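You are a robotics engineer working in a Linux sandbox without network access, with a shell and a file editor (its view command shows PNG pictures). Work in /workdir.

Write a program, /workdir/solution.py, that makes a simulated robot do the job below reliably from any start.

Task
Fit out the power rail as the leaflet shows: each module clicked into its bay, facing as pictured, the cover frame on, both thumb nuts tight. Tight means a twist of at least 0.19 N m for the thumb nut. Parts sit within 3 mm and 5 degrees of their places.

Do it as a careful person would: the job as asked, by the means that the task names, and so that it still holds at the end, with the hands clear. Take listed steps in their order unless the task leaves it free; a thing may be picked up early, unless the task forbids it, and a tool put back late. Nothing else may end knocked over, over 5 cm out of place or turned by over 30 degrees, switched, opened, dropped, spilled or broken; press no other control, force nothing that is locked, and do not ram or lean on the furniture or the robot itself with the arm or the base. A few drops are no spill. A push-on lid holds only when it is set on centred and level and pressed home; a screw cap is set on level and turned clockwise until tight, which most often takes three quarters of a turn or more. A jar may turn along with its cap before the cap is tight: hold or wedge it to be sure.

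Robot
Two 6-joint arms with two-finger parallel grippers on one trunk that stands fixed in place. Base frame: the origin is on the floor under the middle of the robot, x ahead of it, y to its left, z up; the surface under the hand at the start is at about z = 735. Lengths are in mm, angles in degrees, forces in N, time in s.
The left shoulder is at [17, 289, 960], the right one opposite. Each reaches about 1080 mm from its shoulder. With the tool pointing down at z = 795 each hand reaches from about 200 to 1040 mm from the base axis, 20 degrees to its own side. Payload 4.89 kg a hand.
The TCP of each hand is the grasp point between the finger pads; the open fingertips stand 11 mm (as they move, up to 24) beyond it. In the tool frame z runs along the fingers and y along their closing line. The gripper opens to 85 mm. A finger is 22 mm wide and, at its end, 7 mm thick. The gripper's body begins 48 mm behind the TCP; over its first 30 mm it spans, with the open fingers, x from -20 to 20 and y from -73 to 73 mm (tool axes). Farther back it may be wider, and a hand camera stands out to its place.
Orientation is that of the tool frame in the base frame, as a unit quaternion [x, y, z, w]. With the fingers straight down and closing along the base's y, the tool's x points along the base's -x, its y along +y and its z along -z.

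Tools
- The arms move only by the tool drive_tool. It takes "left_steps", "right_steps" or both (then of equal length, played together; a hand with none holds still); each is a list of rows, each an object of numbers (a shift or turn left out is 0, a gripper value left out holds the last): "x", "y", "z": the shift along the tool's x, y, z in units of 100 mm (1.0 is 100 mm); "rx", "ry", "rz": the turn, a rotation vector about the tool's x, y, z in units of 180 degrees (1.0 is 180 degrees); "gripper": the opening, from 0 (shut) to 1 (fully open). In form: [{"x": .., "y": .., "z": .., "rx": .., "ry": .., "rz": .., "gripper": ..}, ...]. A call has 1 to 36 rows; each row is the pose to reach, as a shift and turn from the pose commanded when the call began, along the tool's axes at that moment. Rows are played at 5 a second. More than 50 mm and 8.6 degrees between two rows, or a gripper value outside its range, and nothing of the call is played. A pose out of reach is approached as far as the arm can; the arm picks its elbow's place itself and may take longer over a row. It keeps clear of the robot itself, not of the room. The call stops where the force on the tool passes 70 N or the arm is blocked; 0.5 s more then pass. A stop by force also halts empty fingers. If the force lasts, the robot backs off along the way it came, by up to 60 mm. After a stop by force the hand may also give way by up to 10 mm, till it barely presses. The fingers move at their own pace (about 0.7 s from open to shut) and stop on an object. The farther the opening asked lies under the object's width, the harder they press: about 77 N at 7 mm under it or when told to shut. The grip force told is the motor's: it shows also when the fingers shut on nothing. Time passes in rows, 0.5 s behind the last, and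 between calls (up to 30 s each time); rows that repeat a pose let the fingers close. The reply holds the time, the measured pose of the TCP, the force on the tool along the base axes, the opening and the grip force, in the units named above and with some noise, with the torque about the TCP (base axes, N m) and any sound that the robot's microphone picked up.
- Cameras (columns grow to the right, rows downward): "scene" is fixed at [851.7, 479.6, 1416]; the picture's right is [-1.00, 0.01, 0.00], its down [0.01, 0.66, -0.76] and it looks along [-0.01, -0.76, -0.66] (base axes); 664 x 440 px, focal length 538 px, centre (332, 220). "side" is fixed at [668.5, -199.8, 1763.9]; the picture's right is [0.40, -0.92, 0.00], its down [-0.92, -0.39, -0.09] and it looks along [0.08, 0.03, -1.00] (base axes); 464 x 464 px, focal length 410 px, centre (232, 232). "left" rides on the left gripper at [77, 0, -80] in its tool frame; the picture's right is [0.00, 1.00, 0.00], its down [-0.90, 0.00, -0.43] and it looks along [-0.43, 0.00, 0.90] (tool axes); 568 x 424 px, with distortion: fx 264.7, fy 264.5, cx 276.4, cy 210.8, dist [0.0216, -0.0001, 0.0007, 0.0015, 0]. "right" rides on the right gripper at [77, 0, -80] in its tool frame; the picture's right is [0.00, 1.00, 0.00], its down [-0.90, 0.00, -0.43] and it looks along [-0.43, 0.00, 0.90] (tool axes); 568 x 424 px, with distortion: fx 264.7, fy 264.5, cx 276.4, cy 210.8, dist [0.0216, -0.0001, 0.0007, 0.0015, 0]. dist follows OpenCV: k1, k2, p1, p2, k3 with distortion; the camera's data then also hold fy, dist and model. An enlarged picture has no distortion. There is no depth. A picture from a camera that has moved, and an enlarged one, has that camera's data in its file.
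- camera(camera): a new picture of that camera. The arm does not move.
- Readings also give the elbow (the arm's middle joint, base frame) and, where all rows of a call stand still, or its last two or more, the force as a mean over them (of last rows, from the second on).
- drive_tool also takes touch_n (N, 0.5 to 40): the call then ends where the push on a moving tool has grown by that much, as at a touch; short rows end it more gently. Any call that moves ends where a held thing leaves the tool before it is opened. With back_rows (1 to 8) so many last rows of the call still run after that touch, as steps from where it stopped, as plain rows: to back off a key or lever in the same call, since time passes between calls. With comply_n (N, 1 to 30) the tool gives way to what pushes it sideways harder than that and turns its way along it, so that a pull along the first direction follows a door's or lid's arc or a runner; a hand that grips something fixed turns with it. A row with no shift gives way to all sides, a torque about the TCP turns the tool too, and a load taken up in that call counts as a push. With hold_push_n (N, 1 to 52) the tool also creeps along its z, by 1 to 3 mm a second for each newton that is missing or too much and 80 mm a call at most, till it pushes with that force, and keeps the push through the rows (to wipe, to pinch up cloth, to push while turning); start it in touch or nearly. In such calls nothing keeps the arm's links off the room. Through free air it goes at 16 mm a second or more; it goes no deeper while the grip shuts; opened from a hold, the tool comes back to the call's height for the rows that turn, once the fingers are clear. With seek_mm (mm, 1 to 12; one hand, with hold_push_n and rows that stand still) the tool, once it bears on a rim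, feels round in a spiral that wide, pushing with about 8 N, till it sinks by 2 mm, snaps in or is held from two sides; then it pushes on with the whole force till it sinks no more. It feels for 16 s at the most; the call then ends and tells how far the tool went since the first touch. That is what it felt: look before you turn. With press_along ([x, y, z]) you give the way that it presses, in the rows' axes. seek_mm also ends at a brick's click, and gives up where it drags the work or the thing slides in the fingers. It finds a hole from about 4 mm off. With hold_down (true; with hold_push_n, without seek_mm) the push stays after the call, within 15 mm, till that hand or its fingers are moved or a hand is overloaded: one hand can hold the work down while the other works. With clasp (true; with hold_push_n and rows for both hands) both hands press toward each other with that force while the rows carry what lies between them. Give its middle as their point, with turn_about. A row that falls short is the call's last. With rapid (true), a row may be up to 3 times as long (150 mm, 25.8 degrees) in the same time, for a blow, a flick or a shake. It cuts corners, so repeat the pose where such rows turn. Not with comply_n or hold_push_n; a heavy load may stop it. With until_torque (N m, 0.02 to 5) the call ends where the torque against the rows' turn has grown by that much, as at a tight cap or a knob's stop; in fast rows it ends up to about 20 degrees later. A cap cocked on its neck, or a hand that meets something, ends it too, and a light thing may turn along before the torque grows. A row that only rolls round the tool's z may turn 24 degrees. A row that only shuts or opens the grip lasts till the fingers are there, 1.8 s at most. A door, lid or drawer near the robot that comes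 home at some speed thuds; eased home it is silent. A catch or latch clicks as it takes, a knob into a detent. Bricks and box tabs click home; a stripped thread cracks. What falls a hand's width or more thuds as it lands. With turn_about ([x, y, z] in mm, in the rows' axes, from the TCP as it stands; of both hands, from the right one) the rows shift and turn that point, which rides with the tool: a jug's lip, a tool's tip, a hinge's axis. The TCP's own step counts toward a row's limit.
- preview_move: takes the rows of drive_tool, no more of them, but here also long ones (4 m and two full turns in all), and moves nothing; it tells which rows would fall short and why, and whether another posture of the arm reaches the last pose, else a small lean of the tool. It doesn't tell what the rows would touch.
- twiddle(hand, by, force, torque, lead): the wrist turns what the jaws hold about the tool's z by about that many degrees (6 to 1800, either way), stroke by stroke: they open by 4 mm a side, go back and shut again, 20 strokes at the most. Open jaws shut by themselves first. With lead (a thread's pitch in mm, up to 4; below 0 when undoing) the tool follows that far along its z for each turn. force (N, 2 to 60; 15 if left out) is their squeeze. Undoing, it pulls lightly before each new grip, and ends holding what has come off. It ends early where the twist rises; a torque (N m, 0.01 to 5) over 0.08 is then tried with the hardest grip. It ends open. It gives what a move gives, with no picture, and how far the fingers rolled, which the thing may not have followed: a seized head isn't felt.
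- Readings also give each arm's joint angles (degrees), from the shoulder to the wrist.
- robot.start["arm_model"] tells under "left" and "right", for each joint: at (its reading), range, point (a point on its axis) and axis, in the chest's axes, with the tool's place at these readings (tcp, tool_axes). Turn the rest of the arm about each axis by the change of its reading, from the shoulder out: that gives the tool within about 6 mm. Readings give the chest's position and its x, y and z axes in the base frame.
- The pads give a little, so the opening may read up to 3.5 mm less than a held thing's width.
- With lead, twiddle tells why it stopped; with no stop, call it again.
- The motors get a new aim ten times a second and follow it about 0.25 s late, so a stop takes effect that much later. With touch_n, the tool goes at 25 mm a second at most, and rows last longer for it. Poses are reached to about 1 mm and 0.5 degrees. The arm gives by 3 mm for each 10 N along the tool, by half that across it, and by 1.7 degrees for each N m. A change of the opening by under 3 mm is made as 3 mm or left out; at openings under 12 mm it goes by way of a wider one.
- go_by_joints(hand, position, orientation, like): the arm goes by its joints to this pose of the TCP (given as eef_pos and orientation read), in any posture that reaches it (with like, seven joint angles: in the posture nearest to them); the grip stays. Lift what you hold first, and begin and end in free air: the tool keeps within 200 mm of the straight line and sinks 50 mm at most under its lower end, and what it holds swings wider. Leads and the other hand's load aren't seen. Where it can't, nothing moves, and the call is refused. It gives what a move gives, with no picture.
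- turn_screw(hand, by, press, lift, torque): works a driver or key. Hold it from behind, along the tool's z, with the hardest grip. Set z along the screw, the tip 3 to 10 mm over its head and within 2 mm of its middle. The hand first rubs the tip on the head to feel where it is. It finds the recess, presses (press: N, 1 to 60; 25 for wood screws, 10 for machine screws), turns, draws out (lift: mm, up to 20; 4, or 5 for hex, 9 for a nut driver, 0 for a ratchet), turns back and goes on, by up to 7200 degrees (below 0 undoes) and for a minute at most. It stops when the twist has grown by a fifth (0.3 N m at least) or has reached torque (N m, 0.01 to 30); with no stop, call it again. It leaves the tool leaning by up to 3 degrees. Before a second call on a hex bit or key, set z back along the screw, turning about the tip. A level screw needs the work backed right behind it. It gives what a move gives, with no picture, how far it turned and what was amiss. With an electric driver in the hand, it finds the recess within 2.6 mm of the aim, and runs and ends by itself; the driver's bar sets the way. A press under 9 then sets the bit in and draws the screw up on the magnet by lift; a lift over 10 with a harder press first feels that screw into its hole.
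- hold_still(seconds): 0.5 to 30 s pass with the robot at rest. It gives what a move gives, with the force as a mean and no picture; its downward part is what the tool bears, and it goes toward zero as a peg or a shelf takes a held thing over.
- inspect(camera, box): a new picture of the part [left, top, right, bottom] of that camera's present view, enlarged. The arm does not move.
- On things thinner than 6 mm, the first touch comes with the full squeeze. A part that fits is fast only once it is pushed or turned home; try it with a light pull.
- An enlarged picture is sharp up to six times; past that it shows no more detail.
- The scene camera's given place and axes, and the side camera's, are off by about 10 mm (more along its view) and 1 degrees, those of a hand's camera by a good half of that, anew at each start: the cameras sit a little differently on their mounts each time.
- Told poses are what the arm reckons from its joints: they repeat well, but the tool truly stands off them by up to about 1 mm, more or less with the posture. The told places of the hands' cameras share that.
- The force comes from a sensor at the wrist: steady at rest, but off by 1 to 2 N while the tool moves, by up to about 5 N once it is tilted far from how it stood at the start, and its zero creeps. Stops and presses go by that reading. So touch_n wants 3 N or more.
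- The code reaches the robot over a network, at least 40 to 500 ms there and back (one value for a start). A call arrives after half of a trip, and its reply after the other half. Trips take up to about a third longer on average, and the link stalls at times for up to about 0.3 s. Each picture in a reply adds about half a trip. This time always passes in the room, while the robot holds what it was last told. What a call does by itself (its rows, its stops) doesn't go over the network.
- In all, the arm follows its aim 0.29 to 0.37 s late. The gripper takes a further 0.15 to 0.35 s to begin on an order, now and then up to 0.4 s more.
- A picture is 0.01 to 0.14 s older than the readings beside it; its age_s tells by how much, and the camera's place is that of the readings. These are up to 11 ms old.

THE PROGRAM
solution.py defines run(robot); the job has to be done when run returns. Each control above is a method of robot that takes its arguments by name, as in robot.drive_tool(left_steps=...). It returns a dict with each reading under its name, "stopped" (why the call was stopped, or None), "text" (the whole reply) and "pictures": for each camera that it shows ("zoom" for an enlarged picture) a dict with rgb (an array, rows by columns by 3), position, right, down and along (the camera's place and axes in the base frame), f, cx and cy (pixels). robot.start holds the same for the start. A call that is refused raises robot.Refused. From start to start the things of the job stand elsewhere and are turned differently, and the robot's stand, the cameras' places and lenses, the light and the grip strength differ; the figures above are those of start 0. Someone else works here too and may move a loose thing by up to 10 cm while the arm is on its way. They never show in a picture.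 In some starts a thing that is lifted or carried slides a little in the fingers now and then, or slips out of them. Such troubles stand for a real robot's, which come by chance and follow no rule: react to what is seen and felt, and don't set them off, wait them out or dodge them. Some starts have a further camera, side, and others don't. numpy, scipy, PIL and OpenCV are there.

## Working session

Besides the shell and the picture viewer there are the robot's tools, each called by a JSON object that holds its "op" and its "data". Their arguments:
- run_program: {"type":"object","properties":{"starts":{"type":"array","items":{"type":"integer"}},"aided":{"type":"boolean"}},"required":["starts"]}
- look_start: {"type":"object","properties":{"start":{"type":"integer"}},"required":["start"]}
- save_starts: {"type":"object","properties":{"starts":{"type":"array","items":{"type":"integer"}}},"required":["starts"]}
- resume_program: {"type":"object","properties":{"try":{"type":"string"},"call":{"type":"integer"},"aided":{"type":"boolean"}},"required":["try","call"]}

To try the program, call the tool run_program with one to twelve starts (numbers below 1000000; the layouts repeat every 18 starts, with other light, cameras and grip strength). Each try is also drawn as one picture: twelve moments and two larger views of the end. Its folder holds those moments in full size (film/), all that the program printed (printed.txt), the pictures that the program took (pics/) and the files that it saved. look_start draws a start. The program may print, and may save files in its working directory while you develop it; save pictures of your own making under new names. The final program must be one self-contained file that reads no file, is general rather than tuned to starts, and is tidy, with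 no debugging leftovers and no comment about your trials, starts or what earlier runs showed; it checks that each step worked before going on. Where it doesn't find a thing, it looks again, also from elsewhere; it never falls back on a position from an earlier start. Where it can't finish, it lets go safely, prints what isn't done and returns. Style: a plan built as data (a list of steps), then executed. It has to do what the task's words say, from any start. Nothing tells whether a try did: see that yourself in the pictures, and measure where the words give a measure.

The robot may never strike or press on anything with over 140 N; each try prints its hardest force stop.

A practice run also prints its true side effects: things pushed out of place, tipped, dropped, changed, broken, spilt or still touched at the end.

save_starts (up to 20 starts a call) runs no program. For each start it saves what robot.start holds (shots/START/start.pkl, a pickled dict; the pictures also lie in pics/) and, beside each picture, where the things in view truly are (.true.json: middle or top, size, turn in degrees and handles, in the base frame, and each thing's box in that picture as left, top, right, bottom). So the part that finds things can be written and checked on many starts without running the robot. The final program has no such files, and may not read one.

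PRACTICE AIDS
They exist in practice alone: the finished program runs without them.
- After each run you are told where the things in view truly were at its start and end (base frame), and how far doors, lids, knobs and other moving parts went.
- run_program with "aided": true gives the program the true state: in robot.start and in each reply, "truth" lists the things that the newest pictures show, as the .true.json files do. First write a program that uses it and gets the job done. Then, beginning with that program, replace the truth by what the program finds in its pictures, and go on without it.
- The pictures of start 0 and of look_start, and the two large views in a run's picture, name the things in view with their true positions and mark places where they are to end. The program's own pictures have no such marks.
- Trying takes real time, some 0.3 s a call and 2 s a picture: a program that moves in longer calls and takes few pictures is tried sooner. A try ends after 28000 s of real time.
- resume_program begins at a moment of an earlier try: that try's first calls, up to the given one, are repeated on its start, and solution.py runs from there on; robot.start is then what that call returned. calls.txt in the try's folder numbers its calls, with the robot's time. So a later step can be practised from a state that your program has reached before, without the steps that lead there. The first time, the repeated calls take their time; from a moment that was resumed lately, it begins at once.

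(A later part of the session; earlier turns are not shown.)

```bash
cd /workdir && ls && wc -l src/*.py && cat build.sh && cat src/a_geom.py src/b_shapes.py
```

```text
base.py
build.sh
core.py
dev.py
dev_log.py
devv.py
errs9.pkl
fit1.py
fit2.py
k1.py
k10.py
k11.py
k12.py
k13.py
k14.py
k15.py
k16.py
k17.py
k18.py
k19.py
k2.py
k3.py
k4.py
k5.py
k6.py
k7.py
k8.py
k9.py
m0.npy
m1.npy
mont.py
pics
runs
shots
solution.py
src
start0
t1.py
t2.py
t3.py
t4.py
t5.py
t6.py
truth.py
v
  132 src/a_geom.py
  141 src/b_shapes.py
  194 src/c_vision.py
  180 src/d_arm.py
  139 src/e_cell.py
  291 src/f_find.py
  116 src/g_plan.py
  340 src/h_job.py
 1533 total
#!/bin/bash
# build.sh [tail files...] : core.py = all of src, solution.py = core + tails
cd /workdir; cat src/[a-z]_*.py > core.py; cat core.py "$@" > solution.py
"""Fit out the power rail: six modules, the cover frame and two thumb nuts.

The hand cameras find every part by matching its edges to a model.  Grasps and paths are chosen with a model of
the arms and the desk, and each step is checked by sight and by feel before the next one begins.
Lengths are in mm, angles in degrees, poses are 4 x 4 matrices in the base frame.
"""
import contextlib
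import functools
import itertools
import math
from collections import Counter, namedtuple

import cv2
import numpy as np
from numpy.linalg import inv, norm
from scipy.optimize import least_squares
from scipy.spatial.transform import Rotation

TABLE = 735.0
BOARD = TABLE + 8
UP = np.array([0.0, 0.0, 1.0])


class Retry(Exception):
    """An attempt has failed, but the step may be tried again."""


# ---------------------------------------------------------------- geometry

def pose(x=0.0, y=0.0, z=0.0, rx=0.0, ry=0.0, rz=0.0):
    """A pose from a shift and a rotation vector."""
    matrix = np.eye(4)
    matrix[:3, :3] = cv2.Rodrigues(np.radians([rx, ry, rz], dtype=float))[0]
    matrix[:3, 3] = x, y, z
    return matrix


def from_axes(x, z, origin):
    matrix = np.eye(4)
    matrix[:3] = np.column_stack([x, np.cross(z, x), z, origin])
    return matrix


def shifted(place, by):
    """The pose moved along the base axes."""
    return pose(*by) @ place


def turn_of(place):
    """The rotation vector of a pose."""
    return np.degrees(Rotation.from_matrix(place[:3, :3]).as_rotvec())


def yaw_of(place):
    return np.degrees(np.arctan2(place[1, 0], place[0, 0]))


def tilt_of(place):
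    return np.degrees(np.arccos(np.clip(place[2, 2], -1, 1)))


def apart(a, b):
    """Distance and angle between two poses."""
    return norm(a[:3, 3] - b[:3, 3]), norm(turn_of(inv(a) @ b))


def between(a, b, share):
    """The pose that share of the way from one to another."""
    step = inv(a) @ b
    return a @ pose(*step[:3, 3] * share, *turn_of(step) * share)


def levelled(place):
    """The pose tipped about its origin till the steepest of its axes is plumb."""
    steepest = place[:3, abs(place[2, :3]).argmax()]
    axis = np.cross(steepest * np.sign(steepest[2]), UP)
    tipped = pose(0, 0, 0, *unit(axis) * np.degrees(np.arcsin(min(1, norm(axis))))) @ place
    tipped[:3, 3] = place[:3, 3]
    return tipped


def carry(place, points):
    """Points given in a pose's axes, in the axes that the pose is given in."""
    return np.asarray(points, float) @ place[:3, :3].T + place[:3, 3]


def unit(vectors):
    return vectors / (norm(vectors, axis=-1, keepdims=True) + 1e-12)


def box(x, y, z):
    """A box as the map of the cube [-1, 1]^3 onto it; each argument is a range or half a centred one."""
    low, high = np.array([sorted(r) if np.ndim(r) else (-r, r) for r in (x, y, z)], float).T
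    matrix = np.diag([*(high - low) / 2, 1.0])
    matrix[:3, 3] = (high + low) / 2
    return matrix


def grown(boxes, by):
    """The boxes with each face moved outward."""
    boxes = np.array(boxes).reshape(-1, 4, 4)
    boxes[:, :3, :3] *= 1 + by / norm(boxes[:, :3, :3], axis=1, keepdims=True)
    return boxes


def lowest(boxes):
    return (boxes[:, 2, 3] - abs(boxes[:, 2, :3]).sum(1)).min()


def clearance(ours, theirs, enough=25.0):
    """The least gap between two sets of boxes, by their separating axes; no more than `enough`."""
    half = norm(theirs[:, :3, :3], axis=1)
    offset = ours[:, None, :3, 3] - theirs[None, :, :3, 3]
    local = np.einsum("nmi,mij->nmj", offset, theirs[:, :3, :3] / half[:, None])
    rough = norm(np.maximum(abs(local) - half, 0), axis=2) - norm(ours[:, :3, :3], axis=(1, 2))[:, None]
    i, j = np.nonzero(rough < enough)
    if not len(i):
        return enough
    a, b = ours[i, :3, :3].swapaxes(1, 2), theirs[j, :3, :3].swapaxes(1, 2)
    axes = unit(np.concatenate([a, b, np.cross(a[:, :, None], b[:, None]).reshape(-1, 9, 3)], axis=1))
    reach = abs(axes @ np.concatenate([a, b], axis=1).swapaxes(1, 2)).sum(2)
    return min(enough, (abs(axes @ offset[i, j, :, None])[..., 0] - reach).max(1).min())


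def hidden(points, eye, boxes):
    """Which of the points lie behind one of the boxes, seen from the eye."""
    into = inv(boxes)
    start = into[:, :3, :3] @ eye + into[:, :3, 3]
    ray = np.einsum("mij,nj->nmi", into[:, :3, :3], points - eye) + 1e-12
    near, far = (-1 - start) / ray, (1 - start) / ray
    enter, leave = np.minimum(near, far).max(2), np.maximum(near, far).min(2)
    return ((enter < leave) & (leave > 0) & (enter < 1)).any(1)


# ---------------------------------------------------------------- models of the things

def edge(a, b, faces=(UP, UP), contour=False, radius=0.0, shade=0, spacing=5.0):
    """Points along an edge: each has its place, the edge's way, the two faces' normals and the edge's kind.

    A contour edge lies between faces of one colour, so it shows only where one of them is turned away.  A rounded
    one is given by its axis and its radius.  Shade tells whether it is lighter (1) or darker (-1) to its left."""
    a, b = np.array(a, float), np.array(b, float)
    count = max(1, round(norm(b - a) / spacing))
    rest = [unit(b - a), *faces, (contour, radius, shade)]
    return np.array([[a + (b - a) * (i + 1) / (count + 1), *rest] for i in range(count)], float)


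def rim(corners, z, face=UP, outward=1, **how):
    """The edges of a level polygon whose corners run anticlockwise."""
    corners = np.column_stack([corners, [z] * len(corners)])
    sides = zip(corners, np.roll(corners, -1, axis=0))
    return np.concatenate([edge(a, b, (face, outward * unit(np.cross(b - a, UP))), **how) for a, b in sides])


def prism(corners, low, high, outward=1, **how):
    """All edges of an upright prism, or with outward = -1 of such a hole."""
    corners = np.array(corners, float)
    ways = unit(np.roll(corners, -1, axis=0) - corners)
    normals = outward * np.column_stack([ways[:, 1], -ways[:, 0], 0 * ways[:, 0]])
    upright = dict(how, contour=how.get("contour") or len(corners) > 4)
    posts = [edge([*c, low], [*c, high], (normals[i - 1], normals[i]), **upright) for i, c in enumerate(corners)]
    return np.concatenate([rim(corners, high, UP, outward, **how), rim(corners, low, -UP, outward, **how), *posts])


def oblong(length, width, x=0.0, y=0.0):
    return np.array([(-1, -1), (1, -1), (1, 1), (-1, 1)]) * (length / 2, width / 2) + (x, y)


def disc(radius, x=0.0, y=0.0, sides=32):
    turns = np.arange(sides) * 2 * np.pi / sides
    return radius * np.column_stack([np.cos(turns), np.sin(turns)]) + (x, y)


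def placed(place, edges):
    moved = edges.copy()
    moved[:, :4] = edges[:, :4] @ place[:3, :3].T
    moved[:, 0] += place[:3, 3]
    return moved


def fingertip(opening):
    """How far the fingertips stand beyond the TCP."""
    return np.interp(opening, (26, 44, 60, 85), (24, 22, 19, 11))


def pinch(places, width, bites):
    """Grasps round the y axes of the places, from all sides.

    A bite tells how far the fingertips go past the place, how far they stand to one side, and what that costs."""
    return [Grasp(place @ pose(ry=turn) @ pose(x=aside, z=deep - fingertip(width)), width, cost)
            for place in places for turn in range(0, 360, 15) for deep, aside, cost in bites]


def either_way(*places):
    return [place @ pose(rz=turn) for place in places for turn in (0, 180)]


Grasp = namedtuple("Grasp", "pose width cost")


class Shape:
    """A thing's model about its middle: solid boxes, visible edges, the outline of its top face and that face's
    height, and the ways to grasp it."""

    def __init__(self, solids, edges, outline, top, grasps=()):
        self.solids = np.reshape(solids, (-1, 4, 4))
        self.edges, self.outline, self.top = np.concatenate(edges), np.concatenate(outline), top
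        self.grasps = grasps


BAYS = 48.0 * (np.arange(6) - 2.5)
STUDS = (-160.0, 160.0)
STUD_TOP = 42.0
RED_MARK = [(x, -29, z) for x in (-167, -162, -157) for z in (0, 4, 8)]
SHALLOW = ((3, 0, 0.5), (3, 5, 1), (3, -5, 1))
MODULE_BITES = ((8, 0, 0), (-3, 0, 0.2), (-7, 0, 1.5))
MODULE_GRASPS = (pinch(either_way(pose(), pose(rz=90)), 44, MODULE_BITES)
                 + pinch(either_way(pose(rx=90)) + either_way(pose(rx=-90)), 38, MODULE_BITES))


def module_shape(shade=0, *prints):
    body = prism(oblong(40.9, 40.9), -17.45, 17.45, contour=True, radius=1.5, spacing=3)
    marks = [rim(corners, 19, outward=0, shade=shade, spacing=3) for corners in prints]
    return Shape([box(22, 22, 19)], [body, *marks], [rim(oblong(43.4, 43.4), 0, spacing=2)], 19, MODULE_GRASPS)


BLOCK = module_shape()
STRIPED = module_shape(1, oblong(26.6, 3.35, y=-17.8))
OUTLET = module_shape(-1, disc(3.25, y=-8.55, sides=12), *(oblong(2.3, 7.9, x, 5.85) for x in (-6.35, 6.35)))
NUT = Shape([pose(rz=turn) @ box(12.5, 5.2, (-3, 8)) for turn in range(0, 180, 45)] + [box(5.6, 5.6, (-8, -3))],
            [prism(disc(12.35), -3, 8, spacing=3, contour=True), prism(disc(8, sides=20), -8, -3, contour=True),
             rim(disc(3.2, sides=12), 8, outward=0), rim(disc(3.2, sides=12), -8, -UP, outward=0)],
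            [rim(disc(12.35), 0)], 8,
            pinch([pose(z=2.5, rz=turn) for turn in range(0, 360, 30)], 25, ((6.5, 0, 0), *SHALLOW)))
FRAME = Shape([box(176, (s * 23.5, s * 29), 7) for s in (-1, 1)] + [box((s * 143.5, s * 176), 29, 7) for s in (-1, 1)],
              [prism(oblong(352, 58), -7, 7, contour=True), prism(oblong(287, 47), -7, 7, -1, contour=True)]
              + [rim(disc(3.75, x, sides=12), z, z / 7 * UP, outward=0) for x in STUDS for z in (-7, 7)],
              [rim(oblong(352, 58), 0), rim(oblong(287, 47), 0)], 7,
              pinch([turn @ pose(x=-75) for turn in either_way(pose())], 58, ((4.5, 0, 0),))
              + pinch(either_way(pose(-159.75, rz=90), pose(159.75, rz=90)), 32.5,
                      ((4, 0, 1), (1, 5, 1.5), (1, -5, 1.5), (-2, 8, 2), (-2, -8, 2))))
RAIL = Shape([box(180, 42, (-16, -8)), box(176, 29, (-8, -4))]
             + [box(176, (s * 22.6, s * 29), (-4, 16)) for s in (-1, 1)]
             + [box((s * 142.6, s * 176), 29, (-4, 16)) for s in (-1, 1)]
             + [box((x + 22.6, x + 25.4), 29, (-4, 16)) for x in BAYS[:-1]]
             + [box((x - 3, x + 3), 3, (16, STUD_TOP)) for x in STUDS],
             [prism(oblong(360, 84), -16, -8, contour=True), rim(oblong(352, 58), 16)]
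             + [rim(oblong(45.1, 45.1, x), 16) for x in BAYS] + [rim(oblong(30, 12, x), -3.5, shade=-1) for x in BAYS],
             [rim(oblong(352, 58), 0, spacing=12)] + [rim(oblong(45.1, 45.1, x), 0) for x in BAYS], 16,
             pinch(either_way(pose(z=4)), 58, ((8, 0, 0), *SHALLOW))
             + pinch(either_way(pose(z=8, rz=90)), 3, ((4, 0, 4),)))
MAT = Shape([box(170, 260, 4)], [prism(oblong(340, 520), -4, 4, contour=True, spacing=10)],
            [rim(oblong(340, 520), 0, spacing=10)], 4)
SHAPES = dict(white=OUTLET, red=STRIPED, blue=STRIPED, yellow=STRIPED, green=STRIPED,
              nut=NUT, frame=FRAME, rail=RAIL, mat=MAT)

# The desk's axes: x runs from its front edge to the leaflet, y from the side wall to the neighbouring kit.
DESK_EDGES = [edge((*a, z), (*b, z), spacing=spacing) for a, b, z, spacing in (
    ((0, 40), (0, 1000), TABLE, 10), ((40, 0), (600, 0), TABLE, 10),
    ((0, 33), (31, 33), TABLE, 3), ((31, 0), (31, 33), TABLE, 3),
    ((157, 715), (490, 715), TABLE + 4, 10), ((157, 715), (157, 1100), TABLE + 4, 10))]
DESK = Shape([], DESK_EDGES, [*DESK_EDGES, placed(pose(327, 430), MAT.outline)], TABLE)
FURNITURE = np.array([
    box((0, 800), (0, 1700), (TABLE - 60, TABLE)),                       # desk top
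    box((0, 800), (-200, 6), (0, 2000)),                                 # side wall
    box((-1200, 37), (-200, 39), (0, 2000)),                             # corner post and partition
    pose(x=495, z=TABLE, ry=36) @ box((0, 150), (190, 1400), (0, 335)),  # leaflets
    box((140, 600), (716, 1700), (TABLE, TABLE + 51)),                   # the kit, rising to the left
    box((140, 600), (800, 1700), (TABLE, TABLE + 67)),
    box((140, 600), (910, 1700), (TABLE, TABLE + 195))])
WORK_AREA = ((0, 500), (0, 720))
CRUISE = TABLE + 78
CLUTTER = box(*WORK_AREA, (TABLE, CRUISE - 8))
```

```bash
cd /workdir && cat src/d_arm.py src/e_cell.py
```

```text
# ---------------------------------------------------------------- the arms

UPPER_ARM, FOREARM, SIDESTEP, WRIST, TOOL = 425.0, 392.2, 133.3, 100.0, 242.0
JOINT_RANGE = np.array([(-165, 165), (-90, 108), (10, 160), (-60, 268), (12, 165), (-168, 168)])
FOREARM_BOX = box(56, 68, (-50, FOREARM + 45))
KNUCKLE_BOX = box((-62, 60), 48, 48)
WRIST_BOX = box(46, 46, (-62, 90))
HAND_BOXES = np.array([box(40, 44, (-160, -93)), box((-59, -28), 21, (-124, -80)), box((36, 108), 28, (-134, -62))])
DOWN = pose(ry=180)


@functools.lru_cache(maxsize=None)
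def finger_boxes(opening):
    tip, half = fingertip(opening), opening / 2
    parts = ((11, 0, 7.5, 38, 0), (9, 0, 13.5, 42, 6), (18, -2, 34, 62, 40))
    fingers = [box(x, (s * (half + inner), s * (half + outer)), (tip - start, tip - end))
               for x, inner, outer, start, end in parts for s in (-1, 1)]
    return np.array([*fingers, box(20, 64 + opening / 8, (-92, -46))])


class Hand:
    """One arm with its gripper and camera: its model, its latest readings and its moves."""

    def __init__(self, name, link):
        self.name, self.link = name, link
        self.side = 1 if name == "right" else -1
        start = link.robot.start
        self.base = np.add(start["chest position"], start["arm_model"][name]["point"][0])
        self.mount = inv(self.tool) @ told_camera(start["pictures"][name])
        self.mount_error = np.eye(4)
        self.calibrated = False
        self.held, self.hold, self.span = None, np.eye(4), 0.0

    def read(self, what):
        return np.array(self.link.readings[f"{self.name}_{what}"], float)

    @property
    def tool(self):
        return pose(*self.read("eef_pos"), *Rotation.from_quat(self.read("orientation")).as_rotvec(degrees=True))

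    @property
    def width(self):
        return round(float(self.read("grip_width")))

    @property
    def joints(self):
        return np.delete(self.read("joint angles"), 2)

    @property
    def load(self):
        return self.tool @ self.hold @ self.held.shape.solids if self.held else ()

    def solve(self, tool):
        """The joint angles for a pose of the tool, elbow up; None if it is out of reach."""
        x, z = tool[:3, 0], tool[:3, 2]
        wrist = tool[:3, 3] - TOOL * z - self.base
        radius = math.hypot(*wrist[:2])
        if radius < 2 * SIDESTEP:
            return None
        heading = math.atan2(wrist[1], wrist[0]) - self.side * math.asin(SIDESTEP / radius)
        out = np.array([math.cos(heading), math.sin(heading), 0])
        sideways = np.array([-out[1], out[0], 0])
        slope = math.atan2(z @ out, -z[2])
        knuckle = math.cos(slope) * out + math.sin(slope) * UP
        ahead, above = (wrist - WRIST * knuckle) @ out, wrist[2] - WRIST * knuckle[2]
        bend = (ahead ** 2 + above ** 2 - UPPER_ARM ** 2 - FOREARM ** 2) / (2 * UPPER_ARM * FOREARM)
        if abs(bend) > 1:
            return None
        elbow = math.acos(bend)
        shoulder = math.atan2(ahead, above) - math.atan2(FOREARM * math.sin(elbow), UPPER_ARM + FOREARM * bend)
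        roll = math.atan2(knuckle @ tool[:3, 1], -knuckle @ x)
        joints = np.degrees([self.side * heading, shoulder, elbow, shoulder + elbow + slope,
                             math.acos(self.side * z @ sideways), self.side * roll])
        return joints if ((joints > JOINT_RANGE[:, 0]) & (joints < JOINT_RANGE[:, 1])).all() else None

    def links(self, joints):
        """The poses of the forearm, the wrist's two joints and the tool."""
        swing, shoulder, elbow, pitch, lean, roll = joints
        upper = pose(*self.base, rz=self.side * swing) @ pose(ry=shoulder)
        fore = upper @ pose(z=UPPER_ARM, ry=elbow)
        knuckle = fore @ pose(y=self.side * SIDESTEP, z=FOREARM, ry=-pitch)
        wrist = knuckle @ pose(x=WRIST, rx=self.side * (90 - lean)) @ DOWN
        return fore, knuckle, wrist, wrist @ pose(z=TOOL, rz=self.side * roll)

    def boxes(self, joints, opening, load=None):
        """Boxes round the arm, the hand and the solids that it carries (given in the tool's axes)."""
        fore, knuckle, wrist, tool = self.links(joints)
        arm = [fore @ FOREARM_BOX, knuckle @ KNUCKLE_BOX, wrist @ WRIST_BOX]
        carried = () if load is None else tool @ load
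        return np.array([*arm, *(tool @ HAND_BOXES), *(tool @ finger_boxes(opening)), *carried])

    def drive(self, poses, opening=None, **options):
        """Play the poses as rows, in as few calls as may be; gives the last reply."""
        poses = list(poses)
        while True:
            back = inv(self.tool)
            rows = []
            while poses and len(rows) < 36 and norm(turn_of(back @ poses[0])) < 170:
                step = back @ poses.pop(0)
                rows.append(row(step[:3, 3], turn_of(step), opening))
            reply = self.play(rows, **options)
            if not poses or reply["stopped"]:
                return reply

    def play(self, rows, **options):
        return self.link.call("drive_tool", **{f"{self.name}_steps": rows}, **options)

    def straight(self, goal, pace=30.0, opening=None, **options):
        """Move on a straight line, `pace` mm a row."""
        start = self.tool
        count = int(max(np.divide(apart(start, goal), (pace, 6)))) + 1
        return self.drive([between(start, goal, min(1, i / count)) for i in range(1, count + 3)], opening, **options)

    def settle(self, goal, within=0.4):
        for _ in range(3):
            distance, angle = apart(self.tool, goal)
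            if distance < within and angle < within / 2:
                break
            self.straight(goal)

    def grip(self, opening):
        """Shut or open the fingers; gives the opening that they reach."""
        self.play([row(opening=opening)] * 4)
        return float(self.read("grip_width"))

    def press(self, force, **options):
        """Push straight down with a force."""
        return self.play([row()] * 12, hold_push_n=force, press_along=(-self.tool[2, :3]).tolist(), **options)

    def rise(self):
        """Lift the fingers and what they hold over everything on the desk."""
        tool = self.tool
        goal = above(tool, np.array([*tool @ finger_boxes(self.width), *self.load]))
        if goal[2, 3] > tool[2, 3] + 2 and self.straight(goal, pace=20)["stopped"]:
            raise Retry(f"the {self.name} hand was stopped as it rose")

    def look(self, at=None, zoom=2.0):
        """A picture from the hand's camera; enlarged round a point, if one is given."""
        if at is None:
            return View(self.link.call("camera", camera=self.name)["pictures"][self.name], self)
        whole = self.link.robot.start["pictures"][self.name]
        size = np.array(whole["rgb"].shape[1::-1])
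        ray = carry(inv(self.tool @ self.mount @ self.mount_error), at)
        middle = whole["f"] * ray[:2] / ray[2] + (whole["cx"], whole["cy"])
        corner = np.clip(middle - size / zoom / 2, 0, size - size / zoom)
        frame = [int(v) for v in (*corner, *(corner + size / zoom))]
        return View(self.link.call("inspect", camera=self.name, box=frame)["pictures"]["zoom"], self)


def above(tool, boxes):
    """The tool's pose raised along its pads' faces till the boxes are over everything on the desk."""
    way = UP - tool[2, 1] * tool[:3, 1]
    return shifted(tool, way / way[2] * (CRUISE + 2 - lowest(boxes)))


def row(shift=(0, 0, 0), turn=(0, 0, 0), opening=None):
    values = dict(zip(("x", "y", "z", "rx", "ry", "rz"), (*np.divide(shift, 100), *np.divide(turn, 180))))
    if opening is not None:
        values["gripper"] = min(1.0, opening / 85)
    return {key: float(value) for key, value in values.items()}


class Link:
    """Calls the robot and keeps its latest readings."""

    def __init__(self, robot):
        self.robot, self.readings = robot, robot.start
        self.clicks = 0

    def call(self, control, **arguments):
        try:
            reply = getattr(self.robot, control)(**arguments)
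        except self.robot.Refused as refusal:
            raise Retry(f"{control} was refused: {refusal}") from refusal
        if "left_eef_pos" in reply:
            self.readings = reply
        self.clicks += "snap" in str(reply.get("heard"))
        return reply


# ---------------------------------------------------------------- the work cell

class Thing:
    def __init__(self, kind, place):
        self.kind, self.shape, self.place = kind, SHAPES[kind], place

    @property
    def solids(self):
        return self.place @ self.shape.solids

    @property
    def middle(self):
        return self.place[:3, 3]


class Cell:
    """What is known of the desk and the things on it, and how the arms get about among them."""

    def __init__(self, robot):
        self.link = Link(robot)
        self.hands = [Hand(name, self.link) for name in ("right", "left")]
        self.main = self.hands[0]
        self.desk = self.mat = self.rail = None
        self.loose = []
        self.fitted = []
        self.rail_home = None
        self.headings = itertools.cycle((0, -90, 90, 160, -40))

    def things(self):
        """Everything that lies on the desk, with the fitted parts where the rail now has them."""
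        for thing, seat in self.fitted:
            thing.place = self.rail.place @ seat
        held = [hand.held for hand in self.hands]
        known = (self.mat, self.rail, *self.loose, *(thing for thing, _ in self.fitted))
        return [thing for thing in known if thing and thing not in held]

    def built(self):
        """The rail and the parts fitted to it."""
        return [self.rail, *(thing for thing, _ in self.fitted)]

    def screens(self, *without):
        """The solids of the things that may stand in the way of a look."""
        solids = [thing.solids for thing in self.things() if thing not in (self.mat, *without)]
        return np.concatenate([np.empty((0, 4, 4)), *solids])

    def obstacles(self, *without):
        return np.concatenate([self.desk @ FURNITURE, self.screens(*without), *([self.mat.solids] if self.mat else [])])

    def route(self, hand, goal, opening):
        """Joint angles along a way to the goal that stays over everything on the desk; None if there is none."""
        other = next(h for h in self.hands if h is not hand)
        room = np.array([*self.obstacles(), self.desk @ CLUTTER, *other.boxes(other.joints, other.width)])
        load = hand.hold @ hand.held.shape.solids if hand.held else None

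        def gap(joints):
            return clearance(hand.boxes(joints, opening, load), room)

        start = hand.joints
        margin = min(12, gap(start) - 1.5, gap(goal) - 1.5)
        detours = [[]] + [[np.array([swing, 30, 90, 120, 90, end[5]]) for end in (start, goal)] for swing in (12, 30)]
        for detour, lift in itertools.product(detours, (0, 2, 4, 7, 11, 16)):
            corners = np.array([start, *detour, goal])
            lengths = np.r_[0, np.cumsum(abs(np.diff(corners, axis=0)) @ (1, 1, 0.5, 0.3, 0.3, 0.2) + 0.1)]
            marks = np.linspace(0, lengths[-1], int(lengths[-1]) + 12)
            path = np.column_stack([np.interp(marks, lengths, column) for column in corners.T])
            path -= np.outer(lift * np.sin(marks / lengths[-1] * np.pi).clip(0) ** 0.7, (0, 1, 0, 1, 0, 0))
            if all(gap(joints) > margin for joints in path[1:-1]):
                return path
        return None

    def travel(self, hand, goal, opening=None):
        """Bring the tool to a pose above the things on the desk."""
        joints = hand.solve(goal)
        path = None if joints is None else self.route(hand, joints, max(hand.width, round(opening or 0)))
        if path is None:
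            raise Retry(f"there is no free way for the {hand.name} hand")
        poses = [hand.links(joints)[-1] for joints in path]
        steps = [max(np.divide(apart(a, b), (38, 7.5))) for a, b in zip(poses, poses[1:])]
        marks = np.r_[0, np.cumsum(steps)]
        rows = np.linspace(0, marks[-1], int(marks[-1]) + 2)[1:]
        between = np.column_stack([np.interp(rows, marks, column) for column in path.T])
        reply = hand.drive([hand.links(joints)[-1] for joints in between] + [goal] * 2, opening)
        if reply["stopped"]:
            raise Retry(f"the {hand.name} hand was stopped on its way: {reply['stopped']}")

    def park(self, hand):
        for x, y in ((420, 330), (360, 260), (330, 160)):
            goal = pose(x, -hand.side * y, 1060) @ DOWN
            if clearance(hand.boxes(hand.solve(goal), 85), self.obstacles()) > 15:
                return None if apart(hand.tool, goal)[0] < 20 else self.travel(hand, goal, 85)
        raise Retry(f"there is no room to park the {hand.name} hand")

    def take_over(self, hand):
        """Make room for one hand by parking the other."""
        self.park(next(h for h in self.hands if h is not hand))

    def aim(self, hand, point, distance, heading=None, slant=25.0):
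        """Bring the camera to look at a point, if it can from about that distance, heading and slant."""
        room = np.array([*self.obstacles(), self.desk @ CLUTTER])
        radial = math.degrees(math.atan2(*(point - hand.base)[1::-1]))
        leans = [(0, 0)] + [(radial + by, lean) for by in (0, -45, -90, 45, 180) for lean in (12, 24, 36)]
        choices = []
        for yaw, (toward, lean), far in itertools.product(range(0, 360, 20), leans, (1, 1.3, 1.7)):
            camera = pose(rz=toward) @ pose(ry=-lean) @ pose(rz=yaw - toward) @ DOWN @ hand.mount
            sight = camera[:3, 2]
            camera[:3, 3] = point - far * distance * sight
            tool = camera @ inv(hand.mount)
            joints = hand.solve(tool)
            if joints is not None:
                cost = abs(math.degrees(math.acos(min(1, -sight[2]))) - slant) / 6 + lean / 15 + 5 * (far - 1)
                cost += strain(joints) + abs(joints - hand.joints).max() / 90
                if heading is not None:
                    cost += abs((math.degrees(math.atan2(sight[1], sight[0])) - heading + 180) % 360 - 180) / 8
                choices.append((cost, joints, tool))
        for _, joints, tool in sorted(choices, key=lambda choice: choice[0]):
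            if clearance(hand.boxes(joints, 85), room) > 14 and self.route(hand, joints, 85) is not None:
                return self.travel(hand, tool, None if hand.held else 85)
        raise Retry(f"the {hand.name} camera can't be brought to look at {np.round(point)}")

    def nearest(self, thing):
        """The hand that has the best view of a thing."""
        return min((hand for hand in self.hands if hand.calibrated),
                   key=lambda hand: max(900, norm(thing.middle - hand.base)) - 80 * (hand is self.main))

    def at(self, x, y, z=TABLE):
        return carry(self.desk, (x, y, z))

    def assembly(self):
        """The shape of the rail with what is fitted to it."""
        parts = [(RAIL, np.eye(4)), *((thing.shape, seat) for thing, seat in self.fitted)]
        return Shape(np.concatenate([seat @ shape.solids for shape, seat in parts]),
                     [placed(seat, shape.edges) for shape, seat in parts], [RAIL.outline], RAIL.top)


def strain(joints):
    """A cost for postures near the ends of the arm's reach."""
    return max(0.0, 32 - joints[2]) / 8 + max(0.0, abs(joints[5]) - 150) / 20
```

```bash
cd /workdir && cat src/g_plan.py src/h_job.py
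```

```text
# ---------------------------------------------------------------- choosing grasps and places

PLAY = 12
Leg = namedtuple("Leg", "cost hand grasp goal")


def hover(shape, place, grasp):
    """Where the tool waits over a grasp.  The rail is never lifted that high, so only the fingers count for it."""
    tool = place @ grasp.pose
    load = () if shape is RAIL else place @ shape.solids
    return above(tool, np.array([*tool @ finger_boxes(round(grasp.width)), *load]))


def effort(hand, shape, place, grasp, room):
    """What it costs to come down to a grasp and to leave again; infinite if the arm can't or would touch something."""
    tool = place @ grasp.pose
    if tool[2, 2] > -0.45 or abs(tool[2, 1]) > 0.36 or hand.solve(tool) is None:
        return math.inf
    top = hover(shape, place, grasp)
    path = [hand.solve(between(tool, top, share)) for share in (0, 0.3, 0.65, 1)]
    if any(joints is None for joints in path):
        return math.inf
    width = round(grasp.width)
    gap = clearance(hand.boxes(path[0], width), room, 5)
    room = np.concatenate([room, place @ shape.solids])
    for joints in path:
        if gap < 1.3:
            break
        gap = clearance(hand.boxes(joints, width + PLAY), room, gap)
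    lean = math.degrees(math.acos(min(1, -tool[2, 2])))
    return math.inf if gap < 1.3 else grasp.cost + max(map(strain, path)) + lean / 20 + (5 - gap) / 10


def best_leg(cell, thing, goals):
    """The cheapest way to take a thing as it lies and put it at one of the goals, given as (cost, pose)."""
    room = cell.obstacles(thing) if thing is not cell.rail else cell.obstacles(*cell.built())
    picks = [Leg(effort(hand, thing.shape, thing.place, grasp, room) + 1.5 * (hand is not cell.main), hand, grasp, None)
             for hand in cell.hands if hand.calibrated for grasp in thing.shape.grasps]
    picks.sort(key=lambda pick: pick.cost)
    best = Leg(math.inf, None, None, None)
    for cost, goal in sorted(goals, key=lambda goal: goal[0]):
        for pick in itertools.takewhile(lambda pick: cost + pick.cost + pick.grasp.cost < best.cost, picks):
            total = cost + pick.cost + effort(pick.hand, thing.shape, goal, pick.grasp, room)
            if total < best.cost:
                best = Leg(total, pick.hand, pick.grasp, goal)
    return best


def footprint(shape, place, margin):
    """An upright box round a thing that lies flat."""
    length, width = (abs(shape.solids[:, :2, :]).sum(2).max(0) + margin)
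    return np.array([pose(*place[:2, 3], rz=yaw_of(place)) @ box(length, width, (TABLE + 1, CRUISE))])


def support(cell, shape, place):
    """The height of the desk or the board under a thing, if it would lie wholly on one of them."""
    def corners(axes):
        return carry(inv(axes) @ footprint(shape, place, 8)[0], np.column_stack([oblong(2, 2), [0] * 4]))[:, :2]

    if (abs(corners(cell.mat.place)) < (170, 260)).all():
        return BOARD
    if (corners(cell.desk) > 12).all() and clearance(footprint(shape, place, 12), cell.mat.solids) > 0:
        return TABLE
    return None


def in_the_way(cell, zone, but):
    return [thing for thing in cell.loose if thing is not but and clearance(zone, thing.solids, 1) < 0]


def free_places(cell, thing, keep_clear):
    """Places within easy reach to set a part down, as (cost, pose); best of all upright and turned like the rail."""
    fixed = np.array([*cell.desk @ FURNITURE[1:], *cell.screens(*cell.loose), *keep_clear])
    spots = []
    for x, y in itertools.product(range(50, 400, 12), range(90, 700, 20)):
        place = pose(*cell.at(x, y), rz=yaw_of(cell.rail.place))
        zone = footprint(thing.shape, place, 22)
        if 560 < norm((place[:3, 3] - cell.main.base)[:2]) < 850 and clearance(zone, fixed, 1) > 0:
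            place[2, 3] = support(cell, thing.shape, place) or 0
            if place[2, 3]:
                crowding = 5 * len(in_the_way(cell, zone, thing)) + max(0, 200 - y) / 50
                spots.append((crowding + norm(place[:3, 3] - thing.middle) / 200, place))
    chosen = []
    for cost, place in sorted(spots, key=lambda spot: spot[0]):
        if len(chosen) < 10 and all(apart(place, other)[0] > 45 for _, other in chosen):
            chosen.append((cost, place))
    if thing.kind == "frame":
        stances = [(0, turn) for turn in either_way(pose())]
    else:
        faces = [(0, pose()), (8, pose(rx=180))] + [(4, pose(ry=90) @ pose(rz=spin)) for spin in (0, 90, 180, 270)]
        stances = [(cost + abs(turn) / 120, pose(rz=turn) @ face) for cost, face in faces for turn in range(-150, 181, 30)]
    return [(cost + extra, place @ shifted(stance, -lowest(stance @ thing.shape.solids) * UP))
            for cost, place in chosen for extra, stance in stances]


def swept(start, end):
    """The room that the rail needs on its way from one place to another."""
    return np.concatenate([footprint(RAIL, between(start, end, share), margin)
                           for share, margin in ((0.2, 6), (0.6, 8), (1, 16))])


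def working_place(cell):
    """The place for the rail near its own from which the main hand can stand plumb over both studs."""
    hand, choices = cell.main, []
    for x, y, turn in itertools.product(range(-110, 1, 5), range(-60, 61, 15), range(-12, 13, 3)):
        place = shifted(cell.rail.place @ pose(rz=turn), cell.desk[:3, :3] @ (x, y, 0))
        postures = [hand.solve(pose(*carry(place, (stud, 0, 90))) @ DOWN) for stud in STUDS]
        if all(joints is not None and joints[2] > 22 for joints in postures) and support(cell, RAIL, place) == BOARD:
            cost = sum(map(strain, postures)) + math.hypot(x, y) / 25 + abs(turn) / 10
            crowd = in_the_way(cell, swept(cell.rail.place, place), None)
            choices.append((cost + sum(12 if thing.kind == "frame" else 1.5 for thing in crowd), place))
    if not choices:
        raise Retry("the rail can't be brought within reach")
    return min(choices, key=lambda choice: choice[0])[1]


# ---------------------------------------------------------------- handling

def take(cell, thing, hand, grasp):
    """Grip a thing, after a last look at it from above."""
    cell.take_over(hand)
    cell.travel(hand, hover(thing.shape, thing.place, grasp), grasp.width + PLAY)
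    track(cell, hand.look(), thing)
    hand.straight(hover(thing.shape, thing.place, grasp))
    if hand.straight(thing.place @ grasp.pose, touch_n=10)["stopped"]:
        raise Retry(f"the fingers met something on their way down to the {thing.kind} part")
    hand.settle(thing.place @ grasp.pose)
    if abs(hand.grip(0) - grasp.width) > 3.5:
        raise Retry(f"the fingers didn't close on the {thing.kind} part")
    hand.held, hand.hold, hand.span = thing, inv(grasp.pose), grasp.width


def release(hand):
    thing, hand.held = hand.held, None
    thing.place = hand.tool @ hand.hold
    hand.grip(hand.span + PLAY)
    hand.rise()


def check_hold(cell, hand):
    """See how the part sits in the fingers, where it may have slid or swivelled; gives the picture."""
    thing, view = hand.held, hand.look()
    if abs(hand.width - hand.span) > 4:
        raise Retry(f"the {thing.kind} part has left the fingers")
    pads = hand.tool @ pose(z=14)
    slides = [pose()], [pose(x, 0, z, ry=turn) for x in (-6, 0, 6) for z in (0, 6) for turn in (-15, 0, 15)]
    for guesses, need in zip(slides, (0.8, 0.55)):
        place, share = best_fit([view], thing.shape, [pads @ slide @ inv(pads) @ hand.tool @ hand.hold for slide in guesses],
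                                (3, 0.3, 3, 0.3, 5, 0.3), 4, (), pads)
        if share > need:
            hand.hold = inv(hand.tool) @ place
            return view
    raise Retry(f"the {thing.kind} part isn't in the fingers as it should be")


def bring(cell, hand, place):
    """Carry the held part to over a place."""
    hand.rise()
    check_hold(cell, hand)
    cell.travel(hand, hover(hand.held.shape, place, Grasp(inv(hand.hold), hand.span, 0)))


def set_down(cell, hand, place):
    bring(cell, hand, place)
    check_hold(cell, hand)
    hand.straight(hover(hand.held.shape, place, Grasp(inv(hand.hold), hand.span, 0)))
    hand.straight(shifted(place, -3 * UP) @ inv(hand.hold), pace=4, touch_n=4)
    if (hand.tool @ hand.hold)[2, 3] > place[2, 3] + 6:
        raise Retry(f"something is under the {hand.held.kind} part")
    release(hand)


def set_aside(cell, thing, keep_clear=(), depth=0):
    """Move a part to a free place, first moving others that hem it in or lie there."""
    leg = best_leg(cell, thing, free_places(cell, thing, keep_clear))
    if leg.hand:
        zone = footprint(thing.shape, leg.goal, 20)
        crowd = in_the_way(cell, zone, thing)
    else:
        zone = footprint(thing.shape, thing.place, 70)
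        crowd = sorted(in_the_way(cell, zone, thing), key=lambda other: norm(other.middle - thing.middle))
    if leg.hand and not crowd:
        take(cell, thing, leg.hand, leg.grasp)
        set_down(cell, leg.hand, leg.goal)
    elif crowd and depth < 2:
        examine(cell, crowd[0])
        set_aside(cell, crowd[0], [*keep_clear, *zone], depth + 1)
    else:
        raise Retry(f"the {thing.kind} part can't be taken where it lies")


def fetch(cell, kind, seats):
    """Bring a part over its seat in the rail, by way of a free place if one grip won't do; gives hand and seat."""
    parts = [thing for thing in cell.loose if thing.kind == kind]
    if not parts:
        raise Retry(f"no {kind} part is in sight")
    thing = min(parts, key=lambda part: norm(part.middle - carry(cell.rail.place, seats[0][:3, 3])))
    for tolerated in (5, 7, 7, 9, 12, 12):
        examine(cell, thing)
        leg = best_leg(cell, thing, [(0, cell.rail.place @ seat) for seat in seats])
        if leg.cost < tolerated:
            seat = inv(cell.rail.place) @ leg.goal
            take(cell, thing, leg.hand, leg.grasp)
            bring(cell, leg.hand, leg.goal)
            return leg.hand, seat
        set_aside(cell, thing)
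    raise Retry(f"no grip on the {kind} part suits its seat")


def line_up(cell, hand, seat, lift):
    """Hold the part that high over its seat, by pictures of both; gives the tool's pose for the seated part."""
    for _ in range(5):
        track(cell, check_hold(cell, hand), cell.rail)
        goal = cell.rail.place @ seat @ inv(hand.hold)
        distance, angle = apart(hand.tool, shifted(goal, lift * UP))
        if distance > 5:
            hand.straight(shifted(goal, max(lift, hand.tool[2, 3] - goal[2, 3]) * UP))
            if hand.straight(shifted(goal, lift * UP), touch_n=6)["stopped"]:
                raise Retry(f"the {hand.held.kind} part met something over its seat")
        hand.settle(shifted(goal, lift * UP), 0.15)
        if distance < 1 and angle < 1:
            break
    return goal


def lower_in(cell, hand, seat, lift, depth, force):
    """Lower the part from a lift to within a depth of its seat, feeling for the opening if it lands on a rim."""
    for reach in (2.5, 3.5, 5):
        goal = line_up(cell, hand, seat, lift)
        hand.straight(shifted(goal, -1.5 * UP), pace=2.5, touch_n=4)
        if hand.tool[2, 3] - goal[2, 3] > depth:
            hand.press(force, seek_mm=reach)
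        if hand.tool[2, 3] - goal[2, 3] <= depth:
            return goal
        hand.straight(shifted(hand.tool, (goal[2, 3] + lift - hand.tool[2, 3]) * UP))
    raise Retry(f"the {hand.held.kind} part won't go into its place")


def standing(cell, hand, thing, seat):
    """How high a part stands over its seat, as the hand's camera sees it from where it is."""
    place = cell.rail.place @ seat
    view, others = hand.look(), cell.screens(thing)
    guesses = [shifted(place, lift * UP) for lift in (0, 4, 8)]
    seen, share = best_fit([view], thing.shape, guesses, (0.3, 0.3, 5, 0.2, 0.2, 0.5), 3, others)
    if share < 0.55:
        raise Retry(f"the {thing.kind} part isn't seen in its place")
    return seen[2, 3] - place[2, 3]


def count_as_fitted(cell, thing, seat):
    cell.loose.remove(thing)
    cell.fitted.append((thing, seat))


def move_rail(cell, goals):
    """Lift the rail just off the board and put it down at the best of the goals."""
    leg = best_leg(cell, cell.rail, goals)
    if not leg.hand:
        raise Retry("the rail can't be gripped")
    for thing in in_the_way(cell, swept(cell.rail.place, leg.goal), None):
        examine(cell, thing)
        set_aside(cell, thing, swept(cell.rail.place, leg.goal))
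    hand, goal = leg.hand, leg.goal @ leg.grasp.pose
    take(cell, cell.rail, hand, leg.grasp)
    lifted = shifted(hand.tool, 3 * UP)
    hand.straight(shifted(lifted, 5 * UP), pace=3)
    hand.settle(lifted, 1)
    if hand.straight(shifted(goal, 3 * UP), pace=4, touch_n=20)["stopped"]:
        raise Retry("the rail met something on its way")
    hand.straight(shifted(goal, -7 * UP), pace=2, touch_n=14)
    release(hand)
    cell.rail.place = pose(*cell.rail.middle[:2], BOARD + 16, rz=yaw_of(cell.rail.place))
    look_at_rail(cell)


def look_at_rail(cell):
    cell.take_over(cell.main)
    cell.aim(cell.main, cell.rail.middle, 260, yaw_of(cell.desk))
    view = cell.main.look()
    track(cell, view, cell.rail)
    return view


def let_go(cell, hand):
    """Leave a hand empty and over everything, with what it held put down."""
    if hand.held and abs(hand.width - hand.span) > 4:
        hand.held = None
    if hand.held and hand.held is not cell.rail:
        with contextlib.suppress(Retry):
            hand.rise()
            grasp, room = Grasp(inv(hand.hold), hand.span, 0), cell.obstacles()
            places = sorted(free_places(cell, hand.held, ()), key=lambda place: place[0])
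            for _, place in places:
                if effort(hand, hand.held.shape, place, grasp, room) < math.inf:
                    cell.travel(hand, hover(hand.held.shape, place, grasp))
                    break
    if hand.held:
        hand.straight(shifted(hand.tool, (TABLE - 5 - lowest(hand.load)) * UP), pace=4, touch_n=5)
        release(hand)
    elif lowest(hand.tool @ finger_boxes(hand.width)) < CRUISE:
        if hand.read("grip_force") > 5:
            hand.grip(hand.width + PLAY)
        hand.rise()


# ---------------------------------------------------------------- the steps

def get_bearings(cell):
    find_desk(cell)
    spare = next(hand for hand in cell.hands if hand is not cell.main)
    cell.take_over(cell.main)
    find_rail(cell)
    views = calibrate(cell, cell.main)
    face_rail(cell, views + survey(cell))
    cell.rail_home = cell.rail.place
    with contextlib.suppress(Retry):
        cell.take_over(spare)
        calibrate(cell, spare)


def draw_rail_near(cell):
    place = working_place(cell)
    if apart(place, cell.rail.place)[0] > 1:
        move_rail(cell, [(0, place)])


def fit_module(cell, kind, bay):
    hand, seat = fetch(cell, kind, [pose(BAYS[bay], 0, 15)])
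    thing, clicks = hand.held, cell.link.clicks
    lower_in(cell, hand, seat, 25, 16, 20)
    hand.press(50)
    release(hand)
    if cell.link.clicks == clicks or standing(cell, hand, thing, seat) > 1.5:
        raise Retry(f"the {kind} module didn't click home")
    count_as_fitted(cell, thing, seat)


def fit_frame(cell):
    hand, seat = fetch(cell, "frame", either_way(pose(z=23)))
    thing = hand.held
    lower_in(cell, hand, seat, 31, 2.5, 10)
    release(hand)
    if standing(cell, hand, thing, seat) > 2:
        raise Retry("the frame doesn't lie on the rail")
    count_as_fitted(cell, thing, seat)


def fit_nut(cell, stud):
    hand, seat = fetch(cell, "nut", [pose(STUDS[stud], 0, 38, rz=turn) for turn in range(0, 360, 30)])
    thing = hand.held
    lower_in(cell, hand, seat, 17, 9, 9)
    release(hand)
    screw_down(cell, carry(cell.rail.place, seat[:3, 3]))
    if standing(cell, cell.main, thing, seat) > 2.5:
        raise Retry("the nut isn't down on the frame")
    count_as_fitted(cell, thing, seat)


def screw_down(cell, middle):
    """Run a nut down its stud, stroke by stroke, and tighten it."""
    hand = cell.main
    joints = hand.solve(pose(*middle + (fingertip(25) - 0.5) * UP) @ DOWN)
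    if joints is None:
        raise Retry("the stud is out of reach")

    def rolled(angle):
        return hand.links([*joints[:5], hand.side * angle])[-1]

    def roll_to(angle, step, lead=0.0, **options):
        start = hand.side * hand.joints[5]
        angles = np.linspace(start, angle, int(abs(angle - start) / step) + 2)[1:]
        return hand.drive([rolled(a) @ pose(z=lead * (a - start) / 360) for a in (*angles, angle)], **options)

    def twist():
        return -hand.link.call("hold_still", seconds=0.5)[f"{hand.name}_moment"][2]

    cell.take_over(hand)
    cell.travel(hand, shifted(rolled(-160), 25 * UP), 25 + PLAY)
    if hand.straight(rolled(-160), touch_n=8)["stopped"]:
        raise Retry("the fingers met something on their way down to the nut")
    for _ in range(12):
        hand.settle(rolled(-160))
        hand.grip(23.5)
        seated = roll_to(160, 22, 1, until_torque=0.12)["stopped"]
        hand.grip(25 + PLAY)
        if seated:
            break
        roll_to(-160, 22)
    else:
        raise Retry("the nut turns without getting tight")
    roll_to(-60, 22)
    hand.grip(0)
    slack = twist()
    roll_to(60, 1.5, until_torque=0.28)
    reached = abs(twist() - slack)
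    hand.grip(25 + PLAY)
    hand.rise()
    if reached < 0.24:
        raise Retry("the nut isn't tight")


def put_rail_back(cell):
    if apart(cell.rail.place, cell.rail_home)[0] > 15:
        move_rail(cell, [(12 * share, between(cell.rail_home, cell.rail.place, share)) for share in (0, 0.2, 0.4, 0.6)])


def stand_clear(cell):
    for hand in cell.hands:
        cell.park(hand)


PLAN = [
    ("find the rail and the parts", get_bearings, ()),
    ("bring the rail within reach", draw_rail_near, ()),
    ("click in the red switch module", fit_module, ("red", 0)),
    ("click in the first white outlet module", fit_module, ("white", 1)),
    ("click in the second white outlet module", fit_module, ("white", 2)),
    ("click in the blue charger module", fit_module, ("blue", 3)),
    ("click in the yellow network module", fit_module, ("yellow", 4)),
    ("click in the green video module", fit_module, ("green", 5)),
    ("put on the cover frame", fit_frame, ()),
    ("tighten the first thumb nut", fit_nut, (0,)),
    ("tighten the second thumb nut", fit_nut, (1,)),
    ("put the rail back", put_rail_back, ()),
    ("take the hands away", stand_clear, ()),
]


def attempt(cell, name, step, arguments):
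    """Do one step; after a mishap let go, look over the desk and try again.  Tells whether it was done."""
    for tries in range(5):
        try:
            if tries:
                for hand in cell.hands:
                    let_go(cell, hand)
                if cell.rail_home is not None:
                    survey(cell)
            step(cell, *arguments)
            return True
        except Retry as mishap:
            print(f"{name}: {mishap}")
    return False


def run(robot):
    cell = Cell(robot)
    for done, (name, step, arguments) in enumerate(PLAN):
        if not attempt(cell, name, step, arguments):
            for hand in cell.hands:
                with contextlib.suppress(Retry):
                    let_go(cell, hand)
            print("Not done:", "; ".join(name for name, _, _ in PLAN[done:]))
            return
    print("The power rail is fitted out.")
```

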